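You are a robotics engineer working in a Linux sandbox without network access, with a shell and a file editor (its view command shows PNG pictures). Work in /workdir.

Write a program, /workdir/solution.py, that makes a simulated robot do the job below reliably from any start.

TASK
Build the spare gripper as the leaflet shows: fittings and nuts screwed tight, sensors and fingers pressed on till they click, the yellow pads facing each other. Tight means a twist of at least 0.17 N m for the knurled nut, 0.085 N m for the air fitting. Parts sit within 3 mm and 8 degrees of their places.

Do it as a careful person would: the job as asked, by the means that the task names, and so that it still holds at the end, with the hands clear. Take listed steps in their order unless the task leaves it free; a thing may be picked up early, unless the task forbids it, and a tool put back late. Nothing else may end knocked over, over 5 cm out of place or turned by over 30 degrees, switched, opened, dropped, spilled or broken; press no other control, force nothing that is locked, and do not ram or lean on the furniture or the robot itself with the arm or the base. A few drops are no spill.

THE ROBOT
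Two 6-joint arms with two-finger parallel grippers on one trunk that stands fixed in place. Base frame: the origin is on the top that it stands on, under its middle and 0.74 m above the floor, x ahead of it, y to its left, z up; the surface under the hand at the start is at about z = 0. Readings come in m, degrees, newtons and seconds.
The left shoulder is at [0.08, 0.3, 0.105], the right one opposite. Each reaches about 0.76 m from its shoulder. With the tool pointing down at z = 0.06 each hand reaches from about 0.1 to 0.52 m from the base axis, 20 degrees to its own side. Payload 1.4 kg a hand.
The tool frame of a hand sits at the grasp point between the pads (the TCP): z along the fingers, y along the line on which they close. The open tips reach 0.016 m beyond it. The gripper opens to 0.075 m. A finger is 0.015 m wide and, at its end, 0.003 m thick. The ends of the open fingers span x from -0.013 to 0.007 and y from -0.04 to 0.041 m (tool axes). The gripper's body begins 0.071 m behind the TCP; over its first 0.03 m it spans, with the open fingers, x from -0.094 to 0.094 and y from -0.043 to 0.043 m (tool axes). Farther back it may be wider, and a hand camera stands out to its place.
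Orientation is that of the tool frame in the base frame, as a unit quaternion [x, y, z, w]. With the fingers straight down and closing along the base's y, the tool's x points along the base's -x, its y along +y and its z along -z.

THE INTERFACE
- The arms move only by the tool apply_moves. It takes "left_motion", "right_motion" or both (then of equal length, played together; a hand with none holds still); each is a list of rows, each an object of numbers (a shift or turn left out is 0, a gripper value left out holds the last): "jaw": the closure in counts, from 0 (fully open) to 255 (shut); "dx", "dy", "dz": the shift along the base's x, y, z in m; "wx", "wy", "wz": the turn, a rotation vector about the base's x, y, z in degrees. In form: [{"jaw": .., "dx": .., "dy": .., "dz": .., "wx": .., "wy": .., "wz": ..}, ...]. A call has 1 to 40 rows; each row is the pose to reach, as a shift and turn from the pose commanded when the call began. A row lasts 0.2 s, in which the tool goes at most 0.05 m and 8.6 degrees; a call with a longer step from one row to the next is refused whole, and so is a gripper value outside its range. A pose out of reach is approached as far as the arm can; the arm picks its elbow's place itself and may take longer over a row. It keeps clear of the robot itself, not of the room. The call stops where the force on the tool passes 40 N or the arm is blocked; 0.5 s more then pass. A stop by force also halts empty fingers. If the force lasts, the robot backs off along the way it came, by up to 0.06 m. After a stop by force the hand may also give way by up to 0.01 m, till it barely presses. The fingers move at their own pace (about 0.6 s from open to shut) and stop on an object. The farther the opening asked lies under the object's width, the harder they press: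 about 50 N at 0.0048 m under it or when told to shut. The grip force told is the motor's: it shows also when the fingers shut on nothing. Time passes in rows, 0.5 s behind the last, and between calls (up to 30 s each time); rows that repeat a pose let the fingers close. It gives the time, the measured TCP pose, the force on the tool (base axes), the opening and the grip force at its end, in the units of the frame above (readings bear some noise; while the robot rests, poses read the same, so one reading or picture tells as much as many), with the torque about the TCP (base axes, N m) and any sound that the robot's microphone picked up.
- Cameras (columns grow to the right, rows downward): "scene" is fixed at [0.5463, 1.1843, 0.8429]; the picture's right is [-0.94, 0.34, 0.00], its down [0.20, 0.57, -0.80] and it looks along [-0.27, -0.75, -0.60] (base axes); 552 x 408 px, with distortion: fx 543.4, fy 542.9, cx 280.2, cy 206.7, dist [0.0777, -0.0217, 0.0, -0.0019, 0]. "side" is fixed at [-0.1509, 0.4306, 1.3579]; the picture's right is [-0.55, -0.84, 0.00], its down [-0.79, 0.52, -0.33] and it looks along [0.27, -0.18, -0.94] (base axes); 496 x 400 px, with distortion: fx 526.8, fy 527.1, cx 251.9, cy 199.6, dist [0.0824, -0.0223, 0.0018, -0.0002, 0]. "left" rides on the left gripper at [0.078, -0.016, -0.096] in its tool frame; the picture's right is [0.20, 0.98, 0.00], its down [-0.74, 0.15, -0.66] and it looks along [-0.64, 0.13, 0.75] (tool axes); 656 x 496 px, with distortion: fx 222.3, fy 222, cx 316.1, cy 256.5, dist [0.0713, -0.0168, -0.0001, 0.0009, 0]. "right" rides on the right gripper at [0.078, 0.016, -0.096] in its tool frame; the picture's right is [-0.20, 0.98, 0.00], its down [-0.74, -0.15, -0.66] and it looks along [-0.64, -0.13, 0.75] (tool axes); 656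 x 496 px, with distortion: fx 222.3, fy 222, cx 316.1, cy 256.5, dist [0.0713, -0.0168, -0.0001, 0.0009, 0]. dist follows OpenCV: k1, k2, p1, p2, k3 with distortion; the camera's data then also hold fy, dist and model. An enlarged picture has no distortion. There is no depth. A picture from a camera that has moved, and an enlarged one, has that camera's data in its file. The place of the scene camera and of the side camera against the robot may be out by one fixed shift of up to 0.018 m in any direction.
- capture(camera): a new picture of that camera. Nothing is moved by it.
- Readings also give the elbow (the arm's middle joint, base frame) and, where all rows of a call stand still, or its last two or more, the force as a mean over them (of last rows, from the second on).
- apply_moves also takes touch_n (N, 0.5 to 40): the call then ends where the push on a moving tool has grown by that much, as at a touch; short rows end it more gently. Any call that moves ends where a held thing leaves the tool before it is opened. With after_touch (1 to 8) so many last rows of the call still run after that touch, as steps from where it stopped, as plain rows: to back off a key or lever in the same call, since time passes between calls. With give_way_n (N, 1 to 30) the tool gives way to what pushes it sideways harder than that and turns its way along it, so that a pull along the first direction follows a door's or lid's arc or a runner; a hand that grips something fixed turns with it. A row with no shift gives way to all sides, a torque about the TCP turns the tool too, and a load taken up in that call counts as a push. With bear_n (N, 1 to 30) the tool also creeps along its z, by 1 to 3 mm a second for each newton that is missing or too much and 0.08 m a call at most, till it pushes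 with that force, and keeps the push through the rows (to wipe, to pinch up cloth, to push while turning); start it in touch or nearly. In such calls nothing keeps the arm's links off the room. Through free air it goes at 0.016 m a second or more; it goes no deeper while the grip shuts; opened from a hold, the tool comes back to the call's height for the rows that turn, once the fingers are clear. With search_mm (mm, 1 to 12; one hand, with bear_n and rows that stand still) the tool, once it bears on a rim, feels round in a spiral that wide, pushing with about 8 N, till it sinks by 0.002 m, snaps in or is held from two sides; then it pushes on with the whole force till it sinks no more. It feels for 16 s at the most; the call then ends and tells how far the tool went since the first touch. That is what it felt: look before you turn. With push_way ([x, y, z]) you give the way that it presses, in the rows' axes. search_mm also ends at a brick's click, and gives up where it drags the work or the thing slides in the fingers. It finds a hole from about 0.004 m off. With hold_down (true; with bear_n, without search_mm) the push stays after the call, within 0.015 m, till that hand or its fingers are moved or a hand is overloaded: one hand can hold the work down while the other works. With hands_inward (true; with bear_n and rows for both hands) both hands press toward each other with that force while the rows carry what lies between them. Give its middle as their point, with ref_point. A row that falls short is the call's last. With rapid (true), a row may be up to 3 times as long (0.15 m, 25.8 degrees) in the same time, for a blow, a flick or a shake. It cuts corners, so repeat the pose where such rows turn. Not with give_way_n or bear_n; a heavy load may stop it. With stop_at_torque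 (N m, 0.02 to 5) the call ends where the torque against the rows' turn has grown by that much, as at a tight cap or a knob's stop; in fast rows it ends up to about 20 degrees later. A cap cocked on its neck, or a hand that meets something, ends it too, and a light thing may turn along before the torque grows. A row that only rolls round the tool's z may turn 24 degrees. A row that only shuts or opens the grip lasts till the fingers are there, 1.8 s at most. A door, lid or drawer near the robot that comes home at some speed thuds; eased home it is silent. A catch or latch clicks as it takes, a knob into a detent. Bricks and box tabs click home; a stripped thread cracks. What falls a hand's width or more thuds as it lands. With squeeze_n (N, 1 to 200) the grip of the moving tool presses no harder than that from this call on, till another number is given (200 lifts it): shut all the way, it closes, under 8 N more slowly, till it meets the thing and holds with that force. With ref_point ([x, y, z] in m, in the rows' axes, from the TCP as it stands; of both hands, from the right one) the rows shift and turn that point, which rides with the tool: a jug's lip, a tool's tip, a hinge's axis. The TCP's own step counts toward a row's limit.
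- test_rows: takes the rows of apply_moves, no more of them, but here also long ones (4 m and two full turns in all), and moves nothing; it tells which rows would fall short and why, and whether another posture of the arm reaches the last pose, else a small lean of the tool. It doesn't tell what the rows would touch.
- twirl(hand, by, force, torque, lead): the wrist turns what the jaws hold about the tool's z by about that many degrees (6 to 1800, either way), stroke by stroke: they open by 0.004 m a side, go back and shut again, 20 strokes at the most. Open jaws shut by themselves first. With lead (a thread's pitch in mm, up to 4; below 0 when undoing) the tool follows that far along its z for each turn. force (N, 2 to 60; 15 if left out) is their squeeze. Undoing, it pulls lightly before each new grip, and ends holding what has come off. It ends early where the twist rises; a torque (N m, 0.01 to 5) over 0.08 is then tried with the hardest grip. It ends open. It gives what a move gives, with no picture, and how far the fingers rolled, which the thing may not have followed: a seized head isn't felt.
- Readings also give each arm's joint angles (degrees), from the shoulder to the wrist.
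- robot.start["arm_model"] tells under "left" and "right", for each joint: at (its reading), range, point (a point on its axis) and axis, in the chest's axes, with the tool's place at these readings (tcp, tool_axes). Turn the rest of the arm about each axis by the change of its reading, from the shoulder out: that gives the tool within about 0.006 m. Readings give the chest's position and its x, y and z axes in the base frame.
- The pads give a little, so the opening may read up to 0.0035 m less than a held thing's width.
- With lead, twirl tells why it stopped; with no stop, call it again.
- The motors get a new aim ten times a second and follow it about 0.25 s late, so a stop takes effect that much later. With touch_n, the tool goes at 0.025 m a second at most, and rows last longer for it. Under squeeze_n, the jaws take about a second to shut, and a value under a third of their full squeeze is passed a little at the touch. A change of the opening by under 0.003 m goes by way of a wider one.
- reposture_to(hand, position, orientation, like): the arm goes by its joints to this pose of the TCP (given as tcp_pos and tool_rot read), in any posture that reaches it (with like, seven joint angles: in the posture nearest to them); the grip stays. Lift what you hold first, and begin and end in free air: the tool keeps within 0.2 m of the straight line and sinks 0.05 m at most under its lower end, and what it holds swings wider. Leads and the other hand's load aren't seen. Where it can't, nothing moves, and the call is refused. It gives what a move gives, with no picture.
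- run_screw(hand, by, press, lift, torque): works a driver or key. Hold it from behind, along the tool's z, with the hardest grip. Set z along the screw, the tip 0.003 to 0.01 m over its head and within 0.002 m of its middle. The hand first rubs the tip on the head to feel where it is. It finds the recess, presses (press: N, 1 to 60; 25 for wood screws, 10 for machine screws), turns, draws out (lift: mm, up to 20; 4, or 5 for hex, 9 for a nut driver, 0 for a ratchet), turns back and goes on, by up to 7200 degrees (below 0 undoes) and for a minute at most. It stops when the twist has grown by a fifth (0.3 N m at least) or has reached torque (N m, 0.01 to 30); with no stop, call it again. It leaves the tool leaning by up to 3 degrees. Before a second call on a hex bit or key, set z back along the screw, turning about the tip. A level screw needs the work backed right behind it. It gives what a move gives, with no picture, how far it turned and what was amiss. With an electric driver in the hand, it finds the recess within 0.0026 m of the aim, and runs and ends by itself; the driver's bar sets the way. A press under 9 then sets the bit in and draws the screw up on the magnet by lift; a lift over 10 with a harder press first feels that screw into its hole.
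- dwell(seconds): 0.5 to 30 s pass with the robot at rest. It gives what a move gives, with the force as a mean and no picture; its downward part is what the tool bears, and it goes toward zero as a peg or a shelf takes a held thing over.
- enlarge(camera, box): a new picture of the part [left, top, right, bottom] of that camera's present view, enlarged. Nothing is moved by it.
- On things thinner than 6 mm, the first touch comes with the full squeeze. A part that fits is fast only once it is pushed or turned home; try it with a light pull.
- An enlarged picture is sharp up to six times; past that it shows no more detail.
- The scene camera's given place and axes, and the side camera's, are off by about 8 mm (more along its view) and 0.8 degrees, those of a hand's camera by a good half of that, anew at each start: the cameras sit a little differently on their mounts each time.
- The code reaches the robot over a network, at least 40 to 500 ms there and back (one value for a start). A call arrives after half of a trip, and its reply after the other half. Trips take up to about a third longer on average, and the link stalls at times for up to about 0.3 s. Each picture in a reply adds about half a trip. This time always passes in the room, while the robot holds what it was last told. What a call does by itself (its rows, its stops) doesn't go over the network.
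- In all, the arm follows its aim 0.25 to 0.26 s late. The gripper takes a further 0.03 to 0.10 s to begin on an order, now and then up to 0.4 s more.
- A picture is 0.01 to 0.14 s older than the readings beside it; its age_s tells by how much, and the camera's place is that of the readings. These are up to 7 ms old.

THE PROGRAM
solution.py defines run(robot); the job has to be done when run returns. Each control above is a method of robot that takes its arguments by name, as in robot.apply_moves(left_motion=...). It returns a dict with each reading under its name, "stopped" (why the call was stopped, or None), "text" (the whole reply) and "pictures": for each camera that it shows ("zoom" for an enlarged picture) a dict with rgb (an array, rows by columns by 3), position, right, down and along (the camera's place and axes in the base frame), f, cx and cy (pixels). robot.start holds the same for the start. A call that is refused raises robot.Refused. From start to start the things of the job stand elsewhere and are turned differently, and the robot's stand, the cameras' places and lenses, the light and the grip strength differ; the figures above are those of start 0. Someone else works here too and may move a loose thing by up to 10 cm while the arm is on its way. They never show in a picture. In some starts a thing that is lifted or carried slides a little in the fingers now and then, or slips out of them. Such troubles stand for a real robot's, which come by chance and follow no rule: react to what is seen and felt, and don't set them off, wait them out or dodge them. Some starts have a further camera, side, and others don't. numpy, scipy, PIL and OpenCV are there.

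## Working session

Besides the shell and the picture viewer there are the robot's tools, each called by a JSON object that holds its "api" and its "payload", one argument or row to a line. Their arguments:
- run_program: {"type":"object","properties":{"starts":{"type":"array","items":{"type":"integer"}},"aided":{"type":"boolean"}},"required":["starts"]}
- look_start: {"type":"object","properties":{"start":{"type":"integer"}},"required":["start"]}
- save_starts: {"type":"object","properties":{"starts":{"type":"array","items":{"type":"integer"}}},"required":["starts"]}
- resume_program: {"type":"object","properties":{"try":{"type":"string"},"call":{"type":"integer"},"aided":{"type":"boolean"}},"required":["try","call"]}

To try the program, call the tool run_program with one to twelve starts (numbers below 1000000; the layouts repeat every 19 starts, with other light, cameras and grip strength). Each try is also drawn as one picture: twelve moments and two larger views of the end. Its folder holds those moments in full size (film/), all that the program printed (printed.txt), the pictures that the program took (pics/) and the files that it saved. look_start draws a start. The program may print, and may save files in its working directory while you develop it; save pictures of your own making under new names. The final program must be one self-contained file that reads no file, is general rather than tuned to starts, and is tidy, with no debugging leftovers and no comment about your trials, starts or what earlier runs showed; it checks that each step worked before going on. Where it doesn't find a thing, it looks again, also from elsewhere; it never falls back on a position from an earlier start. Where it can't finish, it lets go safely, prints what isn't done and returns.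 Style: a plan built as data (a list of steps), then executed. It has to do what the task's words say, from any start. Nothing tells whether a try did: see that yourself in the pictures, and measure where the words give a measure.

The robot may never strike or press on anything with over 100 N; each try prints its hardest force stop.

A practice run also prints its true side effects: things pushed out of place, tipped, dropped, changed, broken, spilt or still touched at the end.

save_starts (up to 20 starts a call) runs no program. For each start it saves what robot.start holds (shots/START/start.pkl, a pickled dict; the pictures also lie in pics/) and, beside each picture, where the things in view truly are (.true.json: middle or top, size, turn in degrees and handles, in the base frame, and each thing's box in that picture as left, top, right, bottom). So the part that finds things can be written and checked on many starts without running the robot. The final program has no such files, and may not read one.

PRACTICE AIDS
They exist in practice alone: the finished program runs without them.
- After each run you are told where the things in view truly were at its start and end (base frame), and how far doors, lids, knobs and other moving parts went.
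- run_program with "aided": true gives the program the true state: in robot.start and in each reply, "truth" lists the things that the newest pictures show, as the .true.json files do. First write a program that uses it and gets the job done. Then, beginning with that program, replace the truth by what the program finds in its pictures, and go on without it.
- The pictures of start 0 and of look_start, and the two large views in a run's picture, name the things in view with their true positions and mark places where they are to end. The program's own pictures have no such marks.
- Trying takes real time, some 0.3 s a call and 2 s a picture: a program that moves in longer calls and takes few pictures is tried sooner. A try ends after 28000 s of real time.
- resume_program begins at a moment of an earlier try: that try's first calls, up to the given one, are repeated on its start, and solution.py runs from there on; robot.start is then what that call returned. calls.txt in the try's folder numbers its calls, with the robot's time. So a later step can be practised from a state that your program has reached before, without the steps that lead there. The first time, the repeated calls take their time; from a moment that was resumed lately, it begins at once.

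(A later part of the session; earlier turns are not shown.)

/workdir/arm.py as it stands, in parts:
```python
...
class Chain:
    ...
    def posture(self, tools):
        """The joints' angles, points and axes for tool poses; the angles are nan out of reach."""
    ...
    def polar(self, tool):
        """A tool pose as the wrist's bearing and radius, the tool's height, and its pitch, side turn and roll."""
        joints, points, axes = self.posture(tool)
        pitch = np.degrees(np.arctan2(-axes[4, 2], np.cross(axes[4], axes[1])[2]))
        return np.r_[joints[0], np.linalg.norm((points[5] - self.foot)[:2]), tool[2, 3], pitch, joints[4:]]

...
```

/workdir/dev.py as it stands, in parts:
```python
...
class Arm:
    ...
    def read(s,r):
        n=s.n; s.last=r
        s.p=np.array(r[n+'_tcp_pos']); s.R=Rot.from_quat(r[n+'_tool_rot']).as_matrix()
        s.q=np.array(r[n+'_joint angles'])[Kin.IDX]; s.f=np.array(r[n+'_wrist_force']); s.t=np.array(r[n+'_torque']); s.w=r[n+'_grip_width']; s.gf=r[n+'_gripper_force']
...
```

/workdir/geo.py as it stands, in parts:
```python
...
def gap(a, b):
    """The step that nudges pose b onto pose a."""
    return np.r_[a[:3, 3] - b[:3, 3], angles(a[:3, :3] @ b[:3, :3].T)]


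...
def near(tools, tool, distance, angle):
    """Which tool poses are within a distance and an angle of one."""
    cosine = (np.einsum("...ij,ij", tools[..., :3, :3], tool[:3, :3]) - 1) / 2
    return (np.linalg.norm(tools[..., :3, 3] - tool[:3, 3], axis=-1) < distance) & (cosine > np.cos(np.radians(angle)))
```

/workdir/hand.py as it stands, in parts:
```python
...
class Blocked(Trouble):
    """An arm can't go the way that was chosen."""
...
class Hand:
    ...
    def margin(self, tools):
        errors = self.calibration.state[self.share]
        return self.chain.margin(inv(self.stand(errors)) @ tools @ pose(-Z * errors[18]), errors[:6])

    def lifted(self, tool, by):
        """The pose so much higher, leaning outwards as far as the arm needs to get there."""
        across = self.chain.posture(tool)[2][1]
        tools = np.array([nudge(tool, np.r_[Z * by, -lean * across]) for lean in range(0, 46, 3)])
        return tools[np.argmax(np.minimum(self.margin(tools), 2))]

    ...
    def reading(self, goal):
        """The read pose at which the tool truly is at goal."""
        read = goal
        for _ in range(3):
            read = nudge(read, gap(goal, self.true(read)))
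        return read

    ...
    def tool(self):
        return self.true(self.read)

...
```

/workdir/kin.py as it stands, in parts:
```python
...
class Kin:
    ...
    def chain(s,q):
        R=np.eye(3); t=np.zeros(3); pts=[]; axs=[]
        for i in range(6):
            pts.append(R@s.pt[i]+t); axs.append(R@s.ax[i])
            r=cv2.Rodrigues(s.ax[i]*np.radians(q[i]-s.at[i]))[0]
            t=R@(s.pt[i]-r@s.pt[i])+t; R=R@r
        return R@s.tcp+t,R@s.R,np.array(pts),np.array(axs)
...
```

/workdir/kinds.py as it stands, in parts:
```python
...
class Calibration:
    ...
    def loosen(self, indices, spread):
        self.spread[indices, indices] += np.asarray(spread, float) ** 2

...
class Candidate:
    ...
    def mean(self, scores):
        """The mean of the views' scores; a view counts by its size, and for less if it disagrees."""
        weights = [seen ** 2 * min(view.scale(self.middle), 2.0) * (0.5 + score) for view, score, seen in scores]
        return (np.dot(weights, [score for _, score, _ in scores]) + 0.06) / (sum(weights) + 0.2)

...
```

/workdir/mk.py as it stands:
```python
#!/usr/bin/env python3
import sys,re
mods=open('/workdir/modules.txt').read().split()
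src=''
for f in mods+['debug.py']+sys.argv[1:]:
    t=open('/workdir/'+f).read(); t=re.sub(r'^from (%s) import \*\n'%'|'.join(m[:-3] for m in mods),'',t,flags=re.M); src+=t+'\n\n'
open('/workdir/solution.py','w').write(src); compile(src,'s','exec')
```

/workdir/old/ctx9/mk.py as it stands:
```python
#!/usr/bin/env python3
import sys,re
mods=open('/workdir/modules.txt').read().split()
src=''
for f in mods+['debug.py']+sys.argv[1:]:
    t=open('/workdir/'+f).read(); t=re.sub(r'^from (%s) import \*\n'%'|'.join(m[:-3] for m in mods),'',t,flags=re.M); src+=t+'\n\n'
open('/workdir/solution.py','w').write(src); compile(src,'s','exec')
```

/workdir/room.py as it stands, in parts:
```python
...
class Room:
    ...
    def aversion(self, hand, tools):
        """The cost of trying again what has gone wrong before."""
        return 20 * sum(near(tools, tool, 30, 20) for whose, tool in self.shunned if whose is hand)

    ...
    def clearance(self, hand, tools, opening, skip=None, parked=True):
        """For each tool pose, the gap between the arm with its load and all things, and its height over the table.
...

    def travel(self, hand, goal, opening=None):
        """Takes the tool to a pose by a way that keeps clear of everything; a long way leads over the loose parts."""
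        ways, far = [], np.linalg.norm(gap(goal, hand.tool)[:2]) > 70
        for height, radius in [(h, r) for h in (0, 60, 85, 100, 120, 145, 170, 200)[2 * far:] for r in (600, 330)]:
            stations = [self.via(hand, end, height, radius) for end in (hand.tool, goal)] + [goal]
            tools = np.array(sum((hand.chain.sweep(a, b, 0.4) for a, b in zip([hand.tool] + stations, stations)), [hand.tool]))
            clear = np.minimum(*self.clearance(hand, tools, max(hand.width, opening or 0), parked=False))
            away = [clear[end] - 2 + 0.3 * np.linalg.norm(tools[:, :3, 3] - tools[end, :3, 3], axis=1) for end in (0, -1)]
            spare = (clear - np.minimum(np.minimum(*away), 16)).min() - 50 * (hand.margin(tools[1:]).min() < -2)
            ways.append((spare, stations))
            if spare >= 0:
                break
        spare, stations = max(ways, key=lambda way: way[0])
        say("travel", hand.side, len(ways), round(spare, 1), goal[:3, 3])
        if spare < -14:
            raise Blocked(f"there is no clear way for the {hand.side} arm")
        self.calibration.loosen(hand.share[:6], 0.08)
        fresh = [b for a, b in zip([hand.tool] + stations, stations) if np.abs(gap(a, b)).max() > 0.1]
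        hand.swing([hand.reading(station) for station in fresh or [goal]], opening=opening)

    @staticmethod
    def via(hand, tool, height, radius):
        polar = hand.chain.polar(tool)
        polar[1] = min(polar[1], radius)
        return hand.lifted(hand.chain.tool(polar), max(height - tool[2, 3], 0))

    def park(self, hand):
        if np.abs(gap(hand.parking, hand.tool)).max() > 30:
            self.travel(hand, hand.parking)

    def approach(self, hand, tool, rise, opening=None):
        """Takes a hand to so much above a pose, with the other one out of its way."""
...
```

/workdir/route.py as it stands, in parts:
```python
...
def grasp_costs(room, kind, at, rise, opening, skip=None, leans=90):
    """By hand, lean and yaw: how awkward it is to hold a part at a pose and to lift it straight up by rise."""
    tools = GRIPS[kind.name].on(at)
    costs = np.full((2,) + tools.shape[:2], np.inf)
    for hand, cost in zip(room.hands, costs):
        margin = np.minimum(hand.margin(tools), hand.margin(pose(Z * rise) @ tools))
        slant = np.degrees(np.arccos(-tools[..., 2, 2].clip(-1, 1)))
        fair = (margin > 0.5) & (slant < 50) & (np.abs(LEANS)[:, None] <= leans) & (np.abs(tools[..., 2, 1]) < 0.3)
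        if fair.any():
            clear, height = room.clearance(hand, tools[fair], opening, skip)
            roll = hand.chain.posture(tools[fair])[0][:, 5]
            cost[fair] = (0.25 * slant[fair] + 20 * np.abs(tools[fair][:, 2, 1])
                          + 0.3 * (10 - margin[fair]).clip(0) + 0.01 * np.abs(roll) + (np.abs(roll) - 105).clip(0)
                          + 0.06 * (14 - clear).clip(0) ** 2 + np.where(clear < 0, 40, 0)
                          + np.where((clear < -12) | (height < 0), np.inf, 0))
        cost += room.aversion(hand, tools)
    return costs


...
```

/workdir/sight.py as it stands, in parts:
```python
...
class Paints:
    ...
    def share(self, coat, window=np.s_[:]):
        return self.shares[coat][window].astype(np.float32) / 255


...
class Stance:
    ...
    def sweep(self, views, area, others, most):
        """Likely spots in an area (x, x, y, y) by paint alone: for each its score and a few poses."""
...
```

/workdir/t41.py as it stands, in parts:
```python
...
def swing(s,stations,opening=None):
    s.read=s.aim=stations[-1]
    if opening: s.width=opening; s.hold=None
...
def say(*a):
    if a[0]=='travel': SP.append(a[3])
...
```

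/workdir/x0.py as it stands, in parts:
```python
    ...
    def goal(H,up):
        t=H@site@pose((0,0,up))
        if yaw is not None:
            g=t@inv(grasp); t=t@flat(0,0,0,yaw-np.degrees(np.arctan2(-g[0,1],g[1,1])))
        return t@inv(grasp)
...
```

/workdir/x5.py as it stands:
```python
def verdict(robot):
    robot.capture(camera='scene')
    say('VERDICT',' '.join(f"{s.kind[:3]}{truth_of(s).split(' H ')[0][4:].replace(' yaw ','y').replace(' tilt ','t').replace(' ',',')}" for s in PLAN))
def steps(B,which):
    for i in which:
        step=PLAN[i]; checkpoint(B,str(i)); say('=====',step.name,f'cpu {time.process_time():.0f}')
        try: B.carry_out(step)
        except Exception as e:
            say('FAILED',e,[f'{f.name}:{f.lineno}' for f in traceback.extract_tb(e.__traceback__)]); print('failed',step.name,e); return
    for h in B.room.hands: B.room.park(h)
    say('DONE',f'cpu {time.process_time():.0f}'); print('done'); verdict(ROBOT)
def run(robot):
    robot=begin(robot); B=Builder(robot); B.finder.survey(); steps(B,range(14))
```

```bash
cd /workdir && python3 - <<'E'
def sub(f,a,b):
    s=open(f).read(); assert s.count(a)==1,(f,a,s.count(a)); open(f,'w').write(s.replace(a,b))
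s=open('room.py').read()
a=s.index('    def travel(self'); b=s.index('    def park(self')
s=s[:a]+'''    def travel(self, hand, goal, opening=None):
        """Takes the tool to a pose by a way that keeps clear of everything."""
        ways = []
        for stations in self.ways(hand, goal):
            tools = np.array(sum((hand.chain.sweep(a, b, 0.4) for a, b in zip([hand.tool] + stations, stations)), [hand.tool]))
            clear = np.minimum(*self.clearance(hand, tools, max(hand.width, opening or 0), parked=False))
            away = [clear[end] - 2 + 0.3 * np.linalg.norm(tools[:, :3, 3] - tools[end, :3, 3], axis=1) for end in (0, -1)]
            spare = (clear - np.minimum(np.minimum(*away), 16)).min() - 50 * (hand.margin(tools[1:]).min() < -2)
            ways.append((np.nan_to_num(spare, nan=-99), stations))
            if spare >= 0:
                break
        spare, stations = max(ways, key=lambda way: way[0])
        say("travel", hand.side, len(ways), round(spare, 1), goal[:3, 3])
        if spare < -14:
            raise Blocked(f"there is no clear way for the {hand.side} arm")
        self.calibration.loosen(hand.share[:6], 0.08)
        fresh = [b for a, b in zip([hand.tool] + stations, stations) if np.abs(gap(a, b)).max() > 0.1]
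        hand.swing([hand.reading(station) for station in fresh or [goal]], opening=opening)

    @staticmethod
    def ways(hand, goal):
        """Lists of stations to a goal, the plainest first; a long way leads over the loose parts."""
        ends = np.array([hand.chain.polar(hand.tool), hand.chain.polar(goal)])
        far = np.linalg.norm(gap(goal, hand.tool)[:2]) > 70
        drawn_in, round_about = ends.copy(), np.array([ends[0], ends.mean(0), ends[1]])
        drawn_in[:, 1], round_about[1, 1] = ends[:, 1].clip(0, 330), ends[:, 1].max()
        for height in (0, 60, 85, 100, 120, 145, 170, 200)[2 * far:]:
            for polars in (ends, drawn_in, round_about):
                yield [hand.lifted(hand.chain.tool(polar), max(height - polar[2], 0)) for polar in polars] + [goal]

'''+s[b:]
open('room.py','w').write(s)
sub('room.py','return 20 * sum(near(tools, tool, 30, 20) for whose','return sum(15 * near(tools, tool, 30, 20) + 5 * near(tools, tool, 30, 179) for whose')
sub('route.py','''            roll = hand.chain.posture(tools[fair])[0][:, 5]
''','''            bearing, roll = hand.chain.posture(tools[fair])[0][:, (0, 5)].T
''')
sub('route.py','''np.abs(tools[fair][:, 2, 1])
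''','''np.abs(tools[fair][:, 2, 1]) + 0.1 * (-hand.sign * bearing - 60).clip(0)
''')
E
./mk.py x5.py; export OMP_NUM_THREADS=1; python3 t41.py v/B[4678].pk v/B11.pk
```

```text
v/B4.pk nut:r3(-8)
v/B6.pk fit:r55r5 fin:r29(-9)
v/B7.pk rac?
v/B8.pk pin:r9!!Blocked(-26) sen:r8(-5)
v/B11.pk 
```

{"api": "run_program", "payload": {
  "starts": [100,101,102,103,104,105,106,107,108,110],
  "aided": true
}}

```text
start 100: the program ran to its end; ended at 727 s after 465 calls; force stops 0; side effects: none; picture: runs/027_start100/film.png
truly, at the start (base frame, m): gripper housing middle [0.381, 0.201, 0.03], turned 72.0 degrees; pinion middle [0.288, 0.37, 0.013], turned 158.0 degrees; gripper cover middle [0.457, 0.414, 0.016], turned -91.0 degrees; toothed jaw middle [0.212, 0.048, 0.018], turned 106.0 degrees; dowel pin middle [0.397, 0.018, 0.014], turned 152.0 degrees; toothed jaw middle [0.288, 0.445, 0.018], turned -133.0 degrees; dowel pin middle [0.489, -0.106, 0.014], turned 110.0 degrees; gripper finger middle [0.176, 0.326, 0.034], turned 69.0 degrees; knurled nut middle [0.342, -0.207, 0.009], turned 6.0 degrees; air fitting middle [0.26, -0.123, 0.018], turned -3.0 degrees; jaw sensor middle [0.453, 0.068, 0.024], turned 50.0 degrees; gripper finger middle [0.455, 0.551, 0.034], turned 121.0 degrees; knurled nut middle [0.336, 0.003, 0.009], turned 110.0 degrees; air fitting middle [0.3, -0.201, 0.018], turned -138.0 degrees; jaw sensor middle [0.323, -0.115, 0.024], turned -119.0 degrees; cover rest middle [0.457, 0.414, 0.006], turned -91.0 degrees
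truly, at the end (base frame, m): gripper housing middle [0.381, 0.201, 0.03], turned 69.0 degrees; pinion middle [0.379, 0.201, 0.039], turned -148.0 degrees; gripper cover middle [0.457, 0.414, 0.016], turned -91.0 degrees; toothed jaw middle [0.366, 0.215, 0.044], turned -111.0 degrees; dowel pin middle [0.421, 0.262, 0.04], turned -108.0 degrees; toothed jaw middle [0.392, 0.187, 0.044], turned 70.0 degrees; dowel pin middle [0.489, -0.106, 0.014], turned 110.0 degrees; gripper finger middle [0.176, 0.326, 0.034], turned 69.0 degrees; knurled nut middle [0.342, -0.207, 0.009], turned 6.0 degrees; air fitting middle [0.438, 0.206, 0.048], turned -179.0 degrees; jaw sensor middle [0.453, 0.068, 0.024], turned 50.0 degrees; gripper finger middle [0.455, 0.551, 0.034], turned 121.0 degrees; knurled nut middle [0.336, 0.003, 0.009], turned 110.0 degrees; air fitting middle [0.421, 0.159, 0.048], turned -78.0 degrees; jaw sensor middle [0.323, -0.115, 0.024], turned -119.0 degrees; pin holder middle [0.436, -0.109, 0.013], turned -107.0 degrees
failed second dowel pin the dowel can't be found

start 101: the program ran to its end; ended at 1088 s after 811 calls; force stops 0; side effects: none; picture: runs/027_start101/film.png
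truly, at the start (base frame, m): gripper housing middle [0.361, -0.192, 0.03], turned -102.0 degrees; pinion middle [0.163, -0.325, 0.013], turned -131.0 degrees; gripper cover middle [0.459, 0.065, 0.016], turned -98.0 degrees; toothed jaw middle [0.261, 0.024, 0.018], turned -87.0 degrees; dowel pin middle [0.448, -0.357, 0.014], turned 8.0 degrees; toothed jaw middle [0.248, 0.171, 0.018], turned -133.0 degrees; dowel pin middle [0.268, -0.331, 0.014], turned -38.0 degrees; gripper finger middle [0.059, -0.073, 0.034], turned 69.0 degrees; knurled nut middle [0.327, -0.381, 0.009], turned 153.0 degrees; air fitting middle [0.259, -0.408, 0.018], turned 170.0 degrees; jaw sensor middle [0.481, -0.411, 0.024], turned 3.0 degrees; gripper finger middle [0.172, -0.2, 0.034], turned -170.0 degrees; knurled nut middle [0.189, -0.455, 0.009], turned 101.0 degrees; air fitting middle [0.311, -0.522, 0.009], turned 111.0 degrees; jaw sensor middle [0.475, -0.231, 0.024], turned 174.0 degrees; yellow load plug middle [0.448, 0.297, 0.028], turned 0.0 degrees
truly, at the end (base frame, m): gripper housing middle [0.36, -0.191, 0.03], turned -103.0 degrees; pinion middle [0.362, -0.192, 0.039], turned 5.0 degrees; gripper cover middle [0.362, -0.192, 0.042], turned -102.0 degrees; toothed jaw middle [0.348, -0.177, 0.044], turned -103.0 degrees; dowel pin middle [0.329, -0.257, 0.04], turned 28.0 degrees; toothed jaw middle [0.377, -0.205, 0.044], turned 77.0 degrees; dowel pin middle [0.395, -0.126, 0.04], turned 40.0 degrees; gripper finger middle [0.362, -0.227, 0.082], turned 78.0 degrees; knurled nut middle [0.36, -0.264, 0.055], turned -173.0 degrees; air fitting middle [0.304, -0.204, 0.048], turned -158.0 degrees; jaw sensor middle [0.418, -0.178, 0.044], turned -10.0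 degrees; gripper finger middle [0.362, -0.155, 0.082], turned -103.0 degrees; knurled nut middle [0.364, -0.119, 0.055], turned 150.0 degrees; air fitting middle [0.315, -0.155, 0.048], turned -142.0 degrees; jaw sensor middle [0.407, -0.227, 0.044], turned 117.0 degrees; heat sink middle [0.283, 0.33, 0.027], turned -93.0 degrees
done

start 102: the program ran to its end; ended at 1834 s after 1191 calls; force stops 0; side effects: none; picture: runs/027_start102/film.png
truly, at the start (base frame, m): gripper housing middle [0.303, 0.172, 0.03], turned 9.0 degrees; pinion middle [0.178, 0.269, 0.013], turned 168.0 degrees; gripper cover middle [0.374, 0.373, 0.016], turned -57.0 degrees; toothed jaw middle [0.335, 0.521, 0.018], turned 149.0 degrees; dowel pin middle [0.426, -0.043, 0.014], turned -70.0 degrees; toothed jaw middle [0.025, 0.444, 0.018], turned 54.0 degrees; dowel pin middle [0.194, 0.012, 0.014], turned -30.0 degrees; gripper finger middle [0.145, 0.414, 0.034], turned 139.0 degrees; knurled nut middle [0.157, 0.087, 0.009], turned 111.0 degrees; air fitting middle [0.475, -0.077, 0.018], turned 28.0 degrees; jaw sensor middle [0.368, -0.114, 0.024], turned 122.0 degrees; gripper finger middle [0.424, 0.555, 0.034], turned -133.0 degrees; knurled nut middle [0.259, 0.011, 0.009], turned -125.0 degrees; air fitting middle [0.14, -0.008, 0.018], turned 55.0 degrees; jaw sensor middle [0.207, -0.064, 0.024], turned 173.0 degrees; cover rest middle [0.374, 0.373, 0.006], turned -57.0 degrees
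truly, at the end (base frame, m): gripper housing middle [0.305, 0.173, 0.03], turned 5.0 degrees; pinion middle [0.304, 0.176, 0.039], turned 145.0 degrees; gripper cover middle [0.303, 0.176, 0.042], turned 5.0 degrees; toothed jaw middle [0.295, 0.158, 0.044], turned 5.0 degrees; dowel pin middle [0.232, 0.187, 0.04], turned 38.0 degrees; toothed jaw middle [0.311, 0.194, 0.044], turned -175.0 degrees; dowel pin middle [0.377, 0.164, 0.04], turned -26.0 degrees; gripper finger middle [0.269, 0.165, 0.082], turned 5.0 degrees; knurled nut middle [0.235, 0.156, 0.055], turned 93.0 degrees; air fitting middle [0.284, 0.12, 0.048], turned 37.0 degrees; jaw sensor middle [0.275, 0.225, 0.044], turned -82.0 degrees; gripper finger middle [0.336, 0.187, 0.082], turned -175.0 degrees; knurled nut middle [0.374, 0.196, 0.055], turned -41.0 degrees; air fitting middle [0.334, 0.124, 0.048], turned 99.0 degrees; jaw sensor middle [0.325, 0.23, 0.044], turned -152.0 degrees; cover rest middle [0.374, 0.373, 0.006], turned -57.0 degrees
first toothed jaw: the rack has left the fingers
done

start 103: the program ran to its end; ended at 1709 s after 1086 calls; force stops 2, the hardest at 47 N; side effects: none; picture: runs/027_start103/film.png
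truly, at the start (base frame, m): gripper housing middle [0.177, -0.008, 0.03], turned 19.0 degrees; pinion middle [0.018, 0.08, 0.013], turned 46.0 degrees; gripper cover middle [0.37, 0.163, 0.016], turned -88.0 degrees; toothed jaw middle [0.339, -0.072, 0.018], turned -26.0 degrees; dowel pin middle [0.36, -0.38, 0.014], turned 11.0 degrees; toothed jaw middle [0.225, 0.324, 0.018], turned 79.0 degrees; dowel pin middle [0.34, -0.449, 0.014], turned 164.0 degrees; gripper finger middle [0.386, 0.312, 0.034], turned 69.0 degrees; knurled nut middle [0.214, -0.384, 0.009], turned 1.0 degrees; air fitting middle [0.369, -0.184, 0.018], turned -14.0 degrees; jaw sensor middle [0.393, -0.243, 0.024], turned 12.0 degrees; gripper finger middle [0.207, 0.23, 0.034], turned 97.0 degrees; knurled nut middle [0.235, -0.455, 0.009], turned -41.0 degrees; air fitting middle [0.071, -0.127, 0.018], turned -128.0 degrees; jaw sensor middle [0.323, -0.139, 0.024], turned -165.0 degrees; pin holder middle [0.303, -0.32, 0.013], turned -90.0 degrees
truly, at the end (base frame, m): gripper housing middle [0.176, -0.009, 0.03], turned 19.0 degrees; pinion middle [0.175, -0.007, 0.039], turned 81.0 degrees; gripper cover middle [0.175, -0.008, 0.042], turned -161.0 degrees; toothed jaw middle [0.172, -0.027, 0.044], turned 20.0 degrees; dowel pin middle [0.102, -0.014, 0.04], turned 61.0 degrees; toothed jaw middle [0.178, 0.012, 0.044], turned -161.0 degrees; dowel pin middle [0.248, -0.001, 0.04], turned -117.0 degrees; gripper finger middle [0.204, 0.011, 0.082], turned -161.0 degrees; knurled nut middle [0.113, -0.044, 0.055], turned 115.0 degrees; air fitting middle [0.217, -0.05, 0.048], turned 10.0 degrees; jaw sensor middle [0.134, 0.034, 0.044], turned 30.0 degrees; gripper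 finger middle [0.146, -0.026, 0.082], turned 19.0 degrees; knurled nut middle [0.238, 0.03, 0.055], turned 28.0 degrees; air fitting middle [0.17, -0.066, 0.048], turned -51.0 degrees; jaw sensor middle [0.182, 0.05, 0.044], turned -160.0 degrees; heat sink middle [0.183, 0.408, 0.027], turned -86.0 degrees
pinion: there is no clear way for the right arm
pinion: there is no clear way for the left arm
second dowel pin: the dowel isn't where it was
second dowel pin: the dowel isn't where it was
second dowel pin: the left hand doesn't get to its place
second dowel pin: the left hand doesn't get to its place
second dowel pin: the dowel isn't where it was
first finger: the finger isn't where it was
done

start 104: the program ran to its end; ended at 1378 s after 1092 calls; force stops 0; side effects: none; picture: runs/027_start104/film.png
truly, at the start (base frame, m): gripper housing middle [0.364, 0.103, 0.03], turned -93.0 degrees; pinion middle [0.369, -0.274, 0.013], turned 58.0 degrees; gripper cover middle [0.401, 0.362, 0.016], turned -95.0 degrees; toothed jaw middle [0.346, 0.511, 0.018], turned 176.0 degrees; dowel pin middle [0.497, -0.122, 0.014], turned -109.0 degrees; toothed jaw middle [0.412, -0.015, 0.018], turned -176.0 degrees; dowel pin middle [0.507, -0.268, 0.014], turned 34.0 degrees; gripper finger middle [0.227, 0.083, 0.034], turned 18.0 degrees; knurled nut middle [0.499, -0.184, 0.009], turned -147.0 degrees; air fitting middle [0.287, -0.194, 0.018], turned -111.0 degrees; jaw sensor middle [0.121, -0.167, 0.024], turned 65.0 degrees; gripper finger middle [0.247, 0.234, 0.034], turned 152.0 degrees; knurled nut middle [0.274, -0.044, 0.009], turned -62.0 degrees; air fitting middle [0.37, -0.323, 0.018], turned 24.0 degrees; jaw sensor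 middle [0.204, -0.126, 0.024], turned -143.0 degrees; cover rest middle [0.401, 0.362, 0.006], turned -95.0 degrees
truly, at the end (base frame, m): gripper housing middle [0.365, 0.1, 0.03], turned -98.0 degrees; pinion middle [0.367, 0.1, 0.039], turned 141.0 degrees; gripper cover middle [0.367, 0.1, 0.042], turned 82.0 degrees; toothed jaw middle [0.351, 0.111, 0.044], turned -97.0 degrees; dowel pin middle [0.34, 0.032, 0.04], turned -87.0 degrees; toothed jaw middle [0.383, 0.088, 0.044], turned 83.0 degrees; dowel pin middle [0.394, 0.168, 0.04], turned 146.0 degrees; gripper finger middle [0.37, 0.065, 0.082], turned 83.0 degrees; knurled nut middle [0.363, 0.172, 0.055], turned 14.0 degrees; air fitting middle [0.31, 0.082, 0.048], turned -141.0 degrees; jaw sensor middle [0.422, 0.118, 0.044], turned 103.0 degrees; gripper finger middle [0.364, 0.134, 0.082], turned -97.0 degrees; knurled nut middle [0.372, 0.028, 0.055], turned 26.0 degrees; air fitting middle [0.317, 0.132, 0.048], turned 26.0 degrees; jaw sensor middle [0.415, 0.068, 0.044], turned -91.0 degrees; cover rest middle [0.401, 0.362, 0.006], turned -95.0 degrees
done

start 105: the program ran to its end; ended at 1679 s after 1127 calls; force stops 0; side effects: none; picture: runs/027_start105/film.png
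truly, at the start (base frame, m): gripper housing middle [0.25, 0.297, 0.03], turned -21.0 degrees; pinion middle [0.232, -0.171, 0.013], turned -14.0 degrees; gripper cover middle [0.428, 0.441, 0.016], turned -82.0 degrees; toothed jaw middle [0.325, 0.569, 0.018], turned -22.0 degrees; dowel pin middle [0.334, -0.089, 0.014], turned 171.0 degrees; toothed jaw middle [0.124, 0.45, 0.018], turned -20.0 degrees; dowel pin middle [0.344, -0.155, 0.014], turned 137.0 degrees; gripper finger middle [0.111, 0.565, 0.034], turned -169.0 degrees; knurled nut middle [0.206, -0.037, 0.009], turned -169.0 degrees; air fitting middle [0.182, 0.041, 0.018], turned 19.0 degrees; jaw sensor middle [0.477, -0.066, 0.024], turned 144.0 degrees; gripper finger middle [0.509, 0.436, 0.034], turned -19.0 degrees; knurled nut middle [0.306, 0.033, 0.009], turned -175.0 degrees; air fitting middle [0.259, -0.015, 0.018], turned -173.0 degrees; jaw sensor middle [0.205, -0.213, 0.024], turned 174.0 degrees; cover rest middle [0.428, 0.441, 0.006], turned -82.0 degrees
truly, at the end (base frame, m): gripper housing middle [0.245, 0.296, 0.03], turned -20.0 degrees; pinion middle [0.246, 0.299, 0.039], turned -64.0 degrees; gripper cover middle [0.245, 0.298, 0.042], turned 160.0 degrees; toothed jaw middle [0.229, 0.286, 0.044], turned -20.0 degrees; dowel pin middle [0.306, 0.257, 0.04], turned -28.0 degrees; toothed jaw middle [0.259, 0.312, 0.044], turned 160.0 degrees; dowel pin middle [0.185, 0.34, 0.04], turned -64.0 degrees; gripper finger middle [0.209, 0.304, 0.082], turned -20.0 degrees; knurled nut middle [0.175, 0.31, 0.055], turned -59.0 degrees; air fitting middle [0.204, 0.257, 0.048], turned 59.0 degrees; jaw sensor middle [0.24, 0.356, 0.044], turned -160.0 degrees; gripper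 finger middle [0.279, 0.295, 0.082], turned 160.0 degrees; knurled nut middle [0.318, 0.288, 0.055], turned -129.0 degrees; air fitting middle [0.251, 0.239, 0.048], turned -135.0 degrees; jaw sensor middle [0.287, 0.339, 0.044], turned 107.0 degrees; cover rest middle [0.428, 0.441, 0.006], turned -82.0 degrees
first sensor: the first sensor didn't click
done

start 106: the program ran to its end; ended at 1448 s after 904 calls; force stops 0; side effects: none; picture: runs/027_start106/film.png
truly, at the start (base frame, m): gripper housing middle [0.314, 0.106, 0.03], turned -81.0 degrees; pinion middle [0.494, 0.174, 0.013], turned -143.0 degrees; gripper cover middle [0.452, 0.291, 0.016], turned -84.0 degrees; toothed jaw middle [0.315, 0.308, 0.018], turned 94.0 degrees; dowel pin middle [0.497, -0.028, 0.014], turned 45.0 degrees; toothed jaw middle [0.444, 0.437, 0.018], turned 78.0 degrees; dowel pin middle [0.207, 0.037, 0.014], turned 12.0 degrees; gripper finger middle [0.2, 0.481, 0.034], turned -65.0 degrees; knurled nut middle [0.259, -0.02, 0.009], turned 114.0 degrees; air fitting middle [0.46, 0.08, 0.018], turned -64.0 degrees; jaw sensor middle [0.363, -0.045, 0.024], turned 138.0 degrees; gripper finger middle [0.148, 0.358, 0.034], turned 158.0 degrees; knurled nut middle [0.445, -0.302, 0.009], turned -168.0 degrees; air fitting middle [0.17, -0.08, 0.018], turned -86.0 degrees; jaw sensor middle [0.119, -0.185, 0.024], turned -43.0 degrees; cover rest middle [0.452, 0.291, 0.006], turned -84.0 degrees
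truly, at the end (base frame, m): gripper housing middle [0.312, 0.109, 0.03], turned -83.0 degrees; pinion middle [0.314, 0.109, 0.039], turned -122.0 degrees; gripper cover middle [0.313, 0.109, 0.042], turned -83.0 degrees; toothed jaw middle [0.332, 0.102, 0.044], turned 97.0 degrees; dowel pin middle [0.323, 0.182, 0.04], turned 52.0 degrees; toothed jaw middle [0.296, 0.116, 0.044], turned -83.0 degrees; dowel pin middle [0.305, 0.036, 0.04], turned 21.0 degrees; gripper finger middle [0.326, 0.077, 0.082], turned 97.0 degrees; knurled nut middle [0.337, 0.04, 0.055], turned 111.0 degrees; air fitting middle [0.264, 0.078, 0.048], turned 9.0 degrees; jaw sensor middle [0.369, 0.091, 0.044], turned -109.0 degrees; gripper finger middle [0.302, 0.142, 0.082], turned -83.0 degrees; knurled nut middle [0.291, 0.178, 0.055], turned -47.0 degrees; air fitting middle [0.257, 0.127, 0.048], turned -95.0 degrees; jaw sensor middle [0.363, 0.14, 0.044], turned -81.0 degrees; heat sink middle [0.283, 0.558, 0.027], turned -86.0 degrees
second sensor: the second sensor didn't click
done

start 107: the program ran to its end; ended at 1293 s after 957 calls; force stops 0; side effects: none; picture: runs/027_start107/film.png
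truly, at the start (base frame, m): gripper housing middle [0.352, 0.186, 0.03], turned -79.0 degrees; pinion middle [0.339, 0.024, 0.013], turned -92.0 degrees; gripper cover middle [0.426, 0.453, 0.016], turned -95.0 degrees; toothed jaw middle [0.32, 0.533, 0.018], turned 176.0 degrees; dowel pin middle [0.409, -0.18, 0.014], turned -163.0 degrees; toothed jaw middle [0.289, 0.374, 0.018], turned 116.0 degrees; dowel pin middle [0.278, -0.193, 0.014], turned -32.0 degrees; gripper finger middle [0.183, 0.353, 0.034], turned -1.0 degrees; knurled nut middle [0.196, -0.101, 0.009], turned -173.0 degrees; air fitting middle [0.208, 0.004, 0.018], turned -145.0 degrees; jaw sensor middle [0.484, 0.123, 0.024], turned 72.0 degrees; gripper finger middle [0.462, 0.309, 0.034], turned -2.0 degrees; knurled nut middle [0.145, 0.005, 0.009], turned -121.0 degrees; air fitting middle [0.463, -0.097, 0.018], turned -36.0 degrees; jaw sensor middle [0.262, -0.079, 0.024], turned 21.0 degrees; cover rest middle [0.426, 0.453, 0.006], turned -95.0 degrees
truly, at the end (base frame, m): gripper housing middle [0.353, 0.185, 0.03], turned -78.0 degrees; pinion middle [0.355, 0.186, 0.039], turned -124.0 degrees; gripper cover middle [0.355, 0.185, 0.042], turned 102.0 degrees; toothed jaw middle [0.374, 0.179, 0.044], turned 102.0 degrees; dowel pin middle [0.352, 0.113, 0.04], turned -120.0 degrees; toothed jaw middle [0.336, 0.192, 0.044], turned -78.0 degrees; dowel pin middle [0.358, 0.259, 0.04], turned 56.0 degrees; gripper finger middle [0.37, 0.153, 0.082], turned 102.0 degrees; knurled nut middle [0.383, 0.119, 0.055], turned -170.0 degrees; air fitting middle [0.307, 0.15, 0.048], turned -150.0 degrees; jaw sensor middle [0.401, 0.221, 0.044], turned 174.0 degrees; gripper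 finger middle [0.34, 0.218, 0.082], turned -78.0 degrees; knurled nut middle [0.327, 0.252, 0.055], turned -70.0 degrees; air fitting middle [0.297, 0.199, 0.048], turned 48.0 degrees; jaw sensor middle [0.411, 0.172, 0.044], turned -27.0 degrees; cover rest middle [0.426, 0.453, 0.006], turned -95.0 degrees
second finger: the second finger isn't seen in its place
done

start 108: the program ran to its end; ended at 1859 s after 1245 calls; force stops 0; side effects: none; picture: runs/027_start108/film.png
truly, at the start (base frame, m): gripper housing middle [0.264, 0.083, 0.03], turned -39.0 degrees; pinion middle [0.443, 0.097, 0.013], turned -124.0 degrees; gripper cover middle [0.433, 0.34, 0.016], turned -61.0 degrees; toothed jaw middle [0.315, 0.447, 0.018], turned -59.0 degrees; dowel pin middle [0.207, -0.255, 0.014], turned -11.0 degrees; toothed jaw middle [0.303, 0.342, 0.018], turned -135.0 degrees; dowel pin middle [0.255, -0.236, 0.014], turned -41.0 degrees; gripper finger middle [0.539, 0.423, 0.034], turned -178.0 degrees; knurled nut middle [0.253, -0.34, 0.009], turned 8.0 degrees; air fitting middle [0.513, 0.119, 0.018], turned 16.0 degrees; jaw sensor middle [0.506, 0.024, 0.024], turned -82.0 degrees; gripper finger middle [0.453, 0.21, 0.034], turned -143.0 degrees; knurled nut middle [0.471, -0.322, 0.009], turned -6.0 degrees; air fitting middle [0.27, -0.109, 0.018], turned 152.0 degrees; jaw sensor middle [0.435, -0.077, 0.024], turned 64.0 degrees; cover rest middle [0.433, 0.34, 0.006], turned -61.0 degrees
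truly, at the end (base frame, m): gripper housing middle [0.263, 0.083, 0.03], turned -41.0 degrees; pinion middle [0.264, 0.085, 0.039], turned -106.0 degrees; gripper cover middle [0.264, 0.085, 0.042], turned -41.0 degrees; toothed jaw middle [0.245, 0.079, 0.044], turned -41.0 degrees; dowel pin middle [0.306, 0.024, 0.04], turned 115.0 degrees; toothed jaw middle [0.282, 0.092, 0.044], turned 139.0 degrees; dowel pin middle [0.223, 0.145, 0.04], turned -98.0 degrees; gripper finger middle [0.294, 0.069, 0.082], turned 138.0 degrees; knurled nut middle [0.327, 0.049, 0.055], turned 153.0 degrees; air fitting middle [0.21, 0.06, 0.048], turned 72.0 degrees; jaw sensor middle [0.28, 0.14, 0.044], turned 27.0 degrees; gripper finger middle [0.233, 0.102, 0.082], turned -41.0 degrees; knurled nut middle [0.202, 0.121, 0.055], turned -30.0 degrees; air fitting middle [0.248, 0.027, 0.048], turned -171.0 degrees; jaw sensor middle [0.318, 0.107, 0.044], turned 158.0 degrees; cover rest middle [0.433, 0.34, 0.006], turned -61.0 degrees
second finger: the finger isn't where it was
done

start 110: the program ran to its end; ended at 1671 s after 1110 calls; force stops 0; side effects: none; picture: runs/027_start110/film.png
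truly, at the start (base frame, m): gripper housing middle [0.358, 0.004, 0.03], turned 64.0 degrees; pinion middle [0.508, -0.122, 0.013], turned 48.0 degrees; gripper cover middle [0.414, 0.239, 0.016], turned -116.0 degrees; toothed jaw middle [0.282, 0.34, 0.018], turned 121.0 degrees; dowel pin middle [0.227, -0.242, 0.014], turned 10.0 degrees; toothed jaw middle [0.299, -0.143, 0.018], turned 11.0 degrees; dowel pin middle [0.491, -0.068, 0.014], turned 74.0 degrees; gripper finger middle [0.195, 0.279, 0.034], turned 126.0 degrees; knurled nut middle [0.535, -0.3, 0.009], turned 175.0 degrees; air fitting middle [0.209, -0.092, 0.018], turned 160.0 degrees; jaw sensor middle [0.187, -0.17, 0.024], turned -138.0 degrees; gripper finger middle [0.224, 0.152, 0.034], turned -137.0 degrees; knurled nut middle [0.285, -0.397, 0.009], turned 32.0 degrees; air fitting middle [0.362, -0.367, 0.018], turned 134.0 degrees; jaw sensor middle [0.506, -0.199, 0.024], turned -59.0 degrees; pin holder middle [0.403, -0.27, 0.013], turned -90.0 degrees
truly, at the end (base frame, m): gripper housing middle [0.356, 0.007, 0.03], turned 56.0 degrees; pinion middle [0.354, 0.008, 0.039], turned -18.0 degrees; gripper cover middle [0.353, 0.008, 0.042], turned 56.0 degrees; toothed jaw middle [0.344, 0.025, 0.044], turned -124.0 degrees; dowel pin middle [0.299, -0.041, 0.04], turned 52.0 degrees; toothed jaw middle [0.362, -0.011, 0.044], turned 57.0 degrees; dowel pin middle [0.408, 0.057, 0.04], turned 85.0 degrees; gripper finger middle [0.366, 0.04, 0.082], turned -124.0 degrees; knurled nut middle [0.382, 0.075, 0.055], turned -43.0 degrees; air fitting middle [0.413, -0.001, 0.048], turned 76.0 degrees; jaw sensor middle [0.325, 0.058, 0.044], turned -6.0 degrees; gripper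 finger middle [0.341, -0.026, 0.082], turned 56.0 degrees; knurled nut middle [0.326, -0.059, 0.055], turned 16.0 degrees; air fitting middle [0.385, -0.042, 0.048], turned -75.0 degrees; jaw sensor middle [0.297, 0.016, 0.044], turned -63.0 degrees; heat sink middle [0.283, 0.458, 0.027], turned -86.0 degrees
first knurled nut: the nut has left the fingers
second finger: the left hand doesn't get to its place
second finger: the left hand doesn't get to its place
second finger: the left hand doesn't get to its place
done
```

```bash
cd /workdir
for r in runs/027_*; do grep -h VERDICT $r/log.txt | sed -E 's/^\[[0-9]+ [0-9]+s\] VERDICT//; s/,+/,/g; s/\[,/[/g; s/,\]/]/g; s/\.\]/]/g; s/y-?[0-9]+t/t/g; s/,\[/[/g; s/t0//g'; done; grep -hE "TROUBLE|STOP" runs/027_*/log.txt | cut -c1-170 | head -0; for r in runs/027_*; do echo "-- ${r: -3}"; grep -E "TROUBLE|STOP" $r/log.txt | grep -v "torque grew" | cut -c1-190; done
```

```text
 fit[0.3,-0.2,0] fit[0.,-0.5,0] pin[0.5,-0.3,0] rac[-0.9,-0.1,0] rac[-0.2,0.,0] dow[0.1,0.1,0] dow[-0.1,-1.,0] cov[0.5,-0.3,0] nut[-0.1,-0.2,0] nut[0.1,-0.7,0] sen[-0.5,-0.8,0] sen[-0.7,-1.1,0] fin[-0.7,-0.7,0] fin[-0.2,-0.4,0]
 fit[-0.4,0.1,0] fit[-0.5,0.4,0] pin[-0.7,0.6,0] rac[-1.3,0.6,0] rac[-2.2,0.7,0] dow[-0.2,0.3,0] dow[-0.4,-0.2,0] cov[-1.7,0.7,0] nut[-0.5,0.3,0] nut[-0.,0.8,0] sen[-0.1,0.3,0] sen[-0.4,-0.3,0] fin[-1.8,0.6,0] fin[-2.7,0.8,0]
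 fit[0.4,-0.7,0] fit[0.8,-0.5,0] pin[-0.3,-0.3,0] rac[0.4,-1.,0] rac[-1.3,-0.5,0] dow[-0.5,-0.4,0] dow[-0.4,-1.1,0] cov[-0.6,-1.2,0] nut[0.1,0.1,0] nut[0.2,-1.,0] sen[-0.1,-0.9,0] sen[-0.7,-0.4,0] fin[0.9,-0.9,0] fin[-1.8,-0.6,0]
 fit[0.5,-0.6,0] fit[-0.,-0.6,0] pin[-0.3,-0.5,0] rac[1.1,-0.7,0] rac[-0.6,-0.2,0] dow[-0.3,0.2,0] dow[-0.2,-1.2,0] cov[-0.3,-0.5,0] nut[-0.9,0.4,0] nut[0.2,-0.4,0] sen[-0.3,-0.7,0] sen[-0.8,-0.8,0] fin[1.3,-0.3,0] fin[-0.8,-0.6,0]
 fit[0.1,-0.1,0] fit[-0.2,0.7,0] pin[-0.1,0.7,0] rac[-1.6,-0.2,0] rac[-2.3,0.1,0] dow[-0.5,-0.3,0] dow[-0.3,0.3,0] cov[-0.7,-0.6,0] nut[0.1,0.8,0] nut[0.6,0.8,0] sen[-0.2,0.1,0] sen[-0.2,-0.,0] fin[-1.8,0.6,0] fin[-2.5,0.3,0]
 fit[-0.1,-0.,0] fit[0.4,-1.,0] pin[0.2,-0.5,0] rac[1.1,-0.3,0] rac[-0.6,-0.7,0] dow[0.5,-0.3,0] dow[0.,-0.7,0] cov[0.1,-1.5,0] nut[0.3,-0.2,0] nut[0.2,-0.8,0] sen[-0.2,-0.3,0] sen[0.4,-0.3,0] fin[0.8,-0.5,0] fin[-1.3,-0.4,0]
 fit[-0.3,-0.9,0] fit[-0.3,-0.5,0] pin[-0.6,-0.3,0] rac[-0.4,-0.5,0] rac[0.2,-0.4,0] dow[-0.9,-0.4,0] dow[-0.2,-0.2,0] cov[0.4,-0.5,0] nut[-0.4,-1.,0] nut[0.3,0.1,0] sen[-0.2,-0.7,0] sen[-0.2,-0.3,0] fin[-0.2,-0.5,0] fin[0.,-0.4,0]
 fit[0.4,-0.7,0] fit[0.1,-0.7,0] pin[-0.6,-0.3,0] rac[-1.,-0.1,0] rac[-1.6,-0.4,0] dow[0.,-0.8,0] dow[0.3,0.,0] cov[-0.6,-0.3,0] nut[-0.6,-0.3,0] nut[0.2,0.3,0] sen[0.8,-0.5,0] sen[0.4,-0.5,0] fin[-0.3,0.1,0] fin[-2.2,-0.6,0]
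 fit[0.2,-0.3,0] fit[0.6,-0.,0] pin[-0.3,-0.3,0] rac[-1.6,-0.3,0] rac[-1.8,0.3,0] dow[-0.6,0.3,0] dow[-0.5,-0.1,0] cov[-0.8,0.5,0] nut[-0.3,-0.1,0] nut[-0.3,-0.4,0] sen[-0.1,-0.5,0] sen[-0.5,-0.8,0] fin[-0.9,-0.6,0] fin[-1.8,-0.2,0]
-- 100
-- 101
-- 102
[184 308s] STOP right right hand out of reach, approached as far as the arm can: row 1 (row 1: joint 4 at its end (1 is at the shoulder); short by 0.003 m and 0.0 degrees)
[495 710s] STOP left stopped in row 7 (left hand): the held thing left the tool; the commanded pose is now the measured one
[495 710s] TROUBLE the rack has left the fingers in ['mount', 'fetch', 'approach', 'travel', 'swing', 'play']
-- 103
[183 296s] TROUBLE there is no clear way for the right arm in ['mount', 'fetch', 'pick', 'approach', 'travel']
[195 314s] TROUBLE there is no clear way for the left arm in ['mount', 'fetch', 'approach', 'travel']
[402 620s] TROUBLE the dowel isn't where it was in ['mount', 'fetch', 'pick', 'see']
[458 738s] TROUBLE the dowel isn't where it was in ['mount', 'fetch', 'pick', 'see']
[517 868s] TROUBLE the left hand doesn't get to its place in ['mount', 'fetch', 'pick', 'settle']
[525 879s] STOP left stops so far: 1, the hardest at 43 N | stopped in row 2 (left hand): the force on the tool passed its limit at 43 N (the readings are from after the stop); the commanded
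[529 882s] STOP left stops so far: 2, the hardest at 47 N | stopped in row 2 (left hand): the force on the tool passed its limit at 47 N (the readings are from after the stop); the commanded
[531 884s] TROUBLE the left hand doesn't get to its place in ['mount', 'fetch', 'pick', 'settle']
[547 902s] TROUBLE the dowel isn't where it was in ['mount', 'fetch', 'pick', '__init__']
[987 1565s] TROUBLE the finger isn't where it was in ['mount', 'fetch', 'pick', 'see']
-- 104
-- 105
[764 1143s] STOP left left hand out of reach, approached as far as the arm can: row 1 (row 1: the arm would meet the robot's body; short by 0.003 m and 1.0 degrees)
[770 1153s] STOP left left hand out of reach, approached as far as the arm can: row 7 (row 7: the arm would meet the robot's body; short by 0.0 m and 3.0 degrees)
[782 1170s] STOP left left hand out of reach, approached as far as the arm can: row 1 (row 1: the arm would meet the robot's body; short by 0.002 m and 3.0 degrees)
[783 1171s] STOP left left hand out of reach, approached as far as the arm can: row 1 (row 1: the arm would meet the robot's body; short by 0.002 m and 3.0 degrees)
[799 1196s] STOP left left hand out of reach, approached as far as the arm can: row 1 (row 1: the arm would meet the robot's body; short by 0.003 m and 2.0 degrees)
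[801 1198s] STOP left left hand out of reach, approached as far as the arm can: row 1 (row 1: the arm would meet the robot's body; short by 0.003 m and 2.0 degrees)
[806 1207s] STOP left left hand out of reach, approached as far as the arm can: row 7 (row 7: the arm would meet the robot's body; short by 0.0 m and 4.0 degrees)
[959 1443s] TROUBLE the first sensor didn't click in ['mount', 'press']
-- 106
[740 1198s] TROUBLE the second sensor didn't click in ['mount', 'press']
[780 1253s] STOP left left hand out of reach, approached as far as the arm can: row 3 (row 3: the arm would meet the robot's body; short by 0.004 m and 0.0 degrees)
-- 107
[934 1257s] TROUBLE the second finger isn't seen in its place in ['mount', 'check']
-- 108
[1204 1777s] TROUBLE the finger isn't where it was in ['mount', 'fetch', 'pick', 'plan_route']
-- 110
[528 771s] TROUBLE the nut has left the fingers in ['mount', 'fetch', 'set_down', 'shift', 'play']
[1026 1565s] STOP left left hand out of reach, approached as far as the arm can: row 2 (row 2: the arm would meet the robot's body; short by 0.006 m and 0.0 degrees)
[1028 1567s] STOP left left hand out of reach, approached as far as the arm can: row 1 (row 1: the arm would meet the robot's body; short by 0.015 m and 0.0 degrees)
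[1029 1568s] STOP left left hand out of reach, approached as far as the arm can: row 1 (row 1: the arm would meet the robot's body; short by 0.015 m and 0.0 degrees)
[1030 1569s] STOP left left hand out of reach, approached as far as the arm can: row 1 (row 1: the arm would meet the robot's body; short by 0.014 m and 0.0 degrees)
[1031 1570s] STOP left left hand out of reach, approached as far as the arm can: row 1 (row 1: the arm would meet the robot's body; short by 0.014 m and 0.0 degrees)
[1032 1571s] STOP left left hand out of reach, approached as far as the arm can: row 1 (row 1: the arm would meet the robot's body; short by 0.014 m and 0.0 degrees)
[1032 1571s] TROUBLE the left hand doesn't get to its place in ['mount', 'fetch', 'pick', 'settle']
[1038 1578s] STOP left left hand out of reach, approached as far as the arm can: row 2 (row 2: the arm would meet the robot's body; short by 0.009 m and 0.0 degrees)
[1040 1580s] STOP left left hand out of reach, approached as far as the arm can: row 1 (row 1: the arm would meet the robot's body; short by 0.015 m and 0.0 degrees)
[1041 1581s] STOP left left hand out of reach, approached as far as the arm can: row 1 (row 1: the arm would meet the robot's body; short by 0.015 m and 0.0 degrees)
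[1042 1582s] STOP left left hand out of reach, approached as far as the arm can: row 1 (row 1: the arm would meet the robot's body; short by 0.015 m and 0.0 degrees)
[1043 1583s] STOP left left hand out of reach, approached as far as the arm can: row 1 (row 1: the arm would meet the robot's body; short by 0.015 m and 0.0 degrees)
[1044 1584s] STOP left left hand out of reach, approached as far as the arm can: row 1 (row 1: the arm would meet the robot's body; short by 0.015 m and 0.0 degrees)
[1044 1584s] TROUBLE the left hand doesn't get to its place in ['mount', 'fetch', 'pick', 'settle']
[1050 1592s] STOP left left hand out of reach, approached as far as the arm can: row 2 (row 2: the arm would meet the robot's body; short by 0.008 m and 0.0 degrees)
[1052 1594s] STOP left left hand out of reach, approached as far as the arm can: row 1 (row 1: the arm would meet the robot's body; short by 0.014 m and 0.0 degrees)
[1053 1595s] STOP left left hand out of reach, approached as far as the arm can: row 1 (row 1: the arm would meet the robot's body; short by 0.014 m and 0.0 degrees)
[1054 1596s] STOP left left hand out of reach, approached as far as the arm can: row 1 (row 1: the arm would meet the robot's body; short by 0.014 m and 0.0 degrees)
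[1055 1597s] STOP left left hand out of reach, approached as far as the arm can: row 1 (row 1: the arm would meet the robot's body; short by 0.014 m and 0.0 degrees)
[1056 1598s] STOP left left hand out of reach, approached as far as the arm can: row 1 (row 1: the arm would meet the robot's body; short by 0.014 m and 0.0 degrees)
[1056 1598s] TROUBLE the left hand doesn't get to its place in ['mount', 'fetch', 'pick', 'settle']
```

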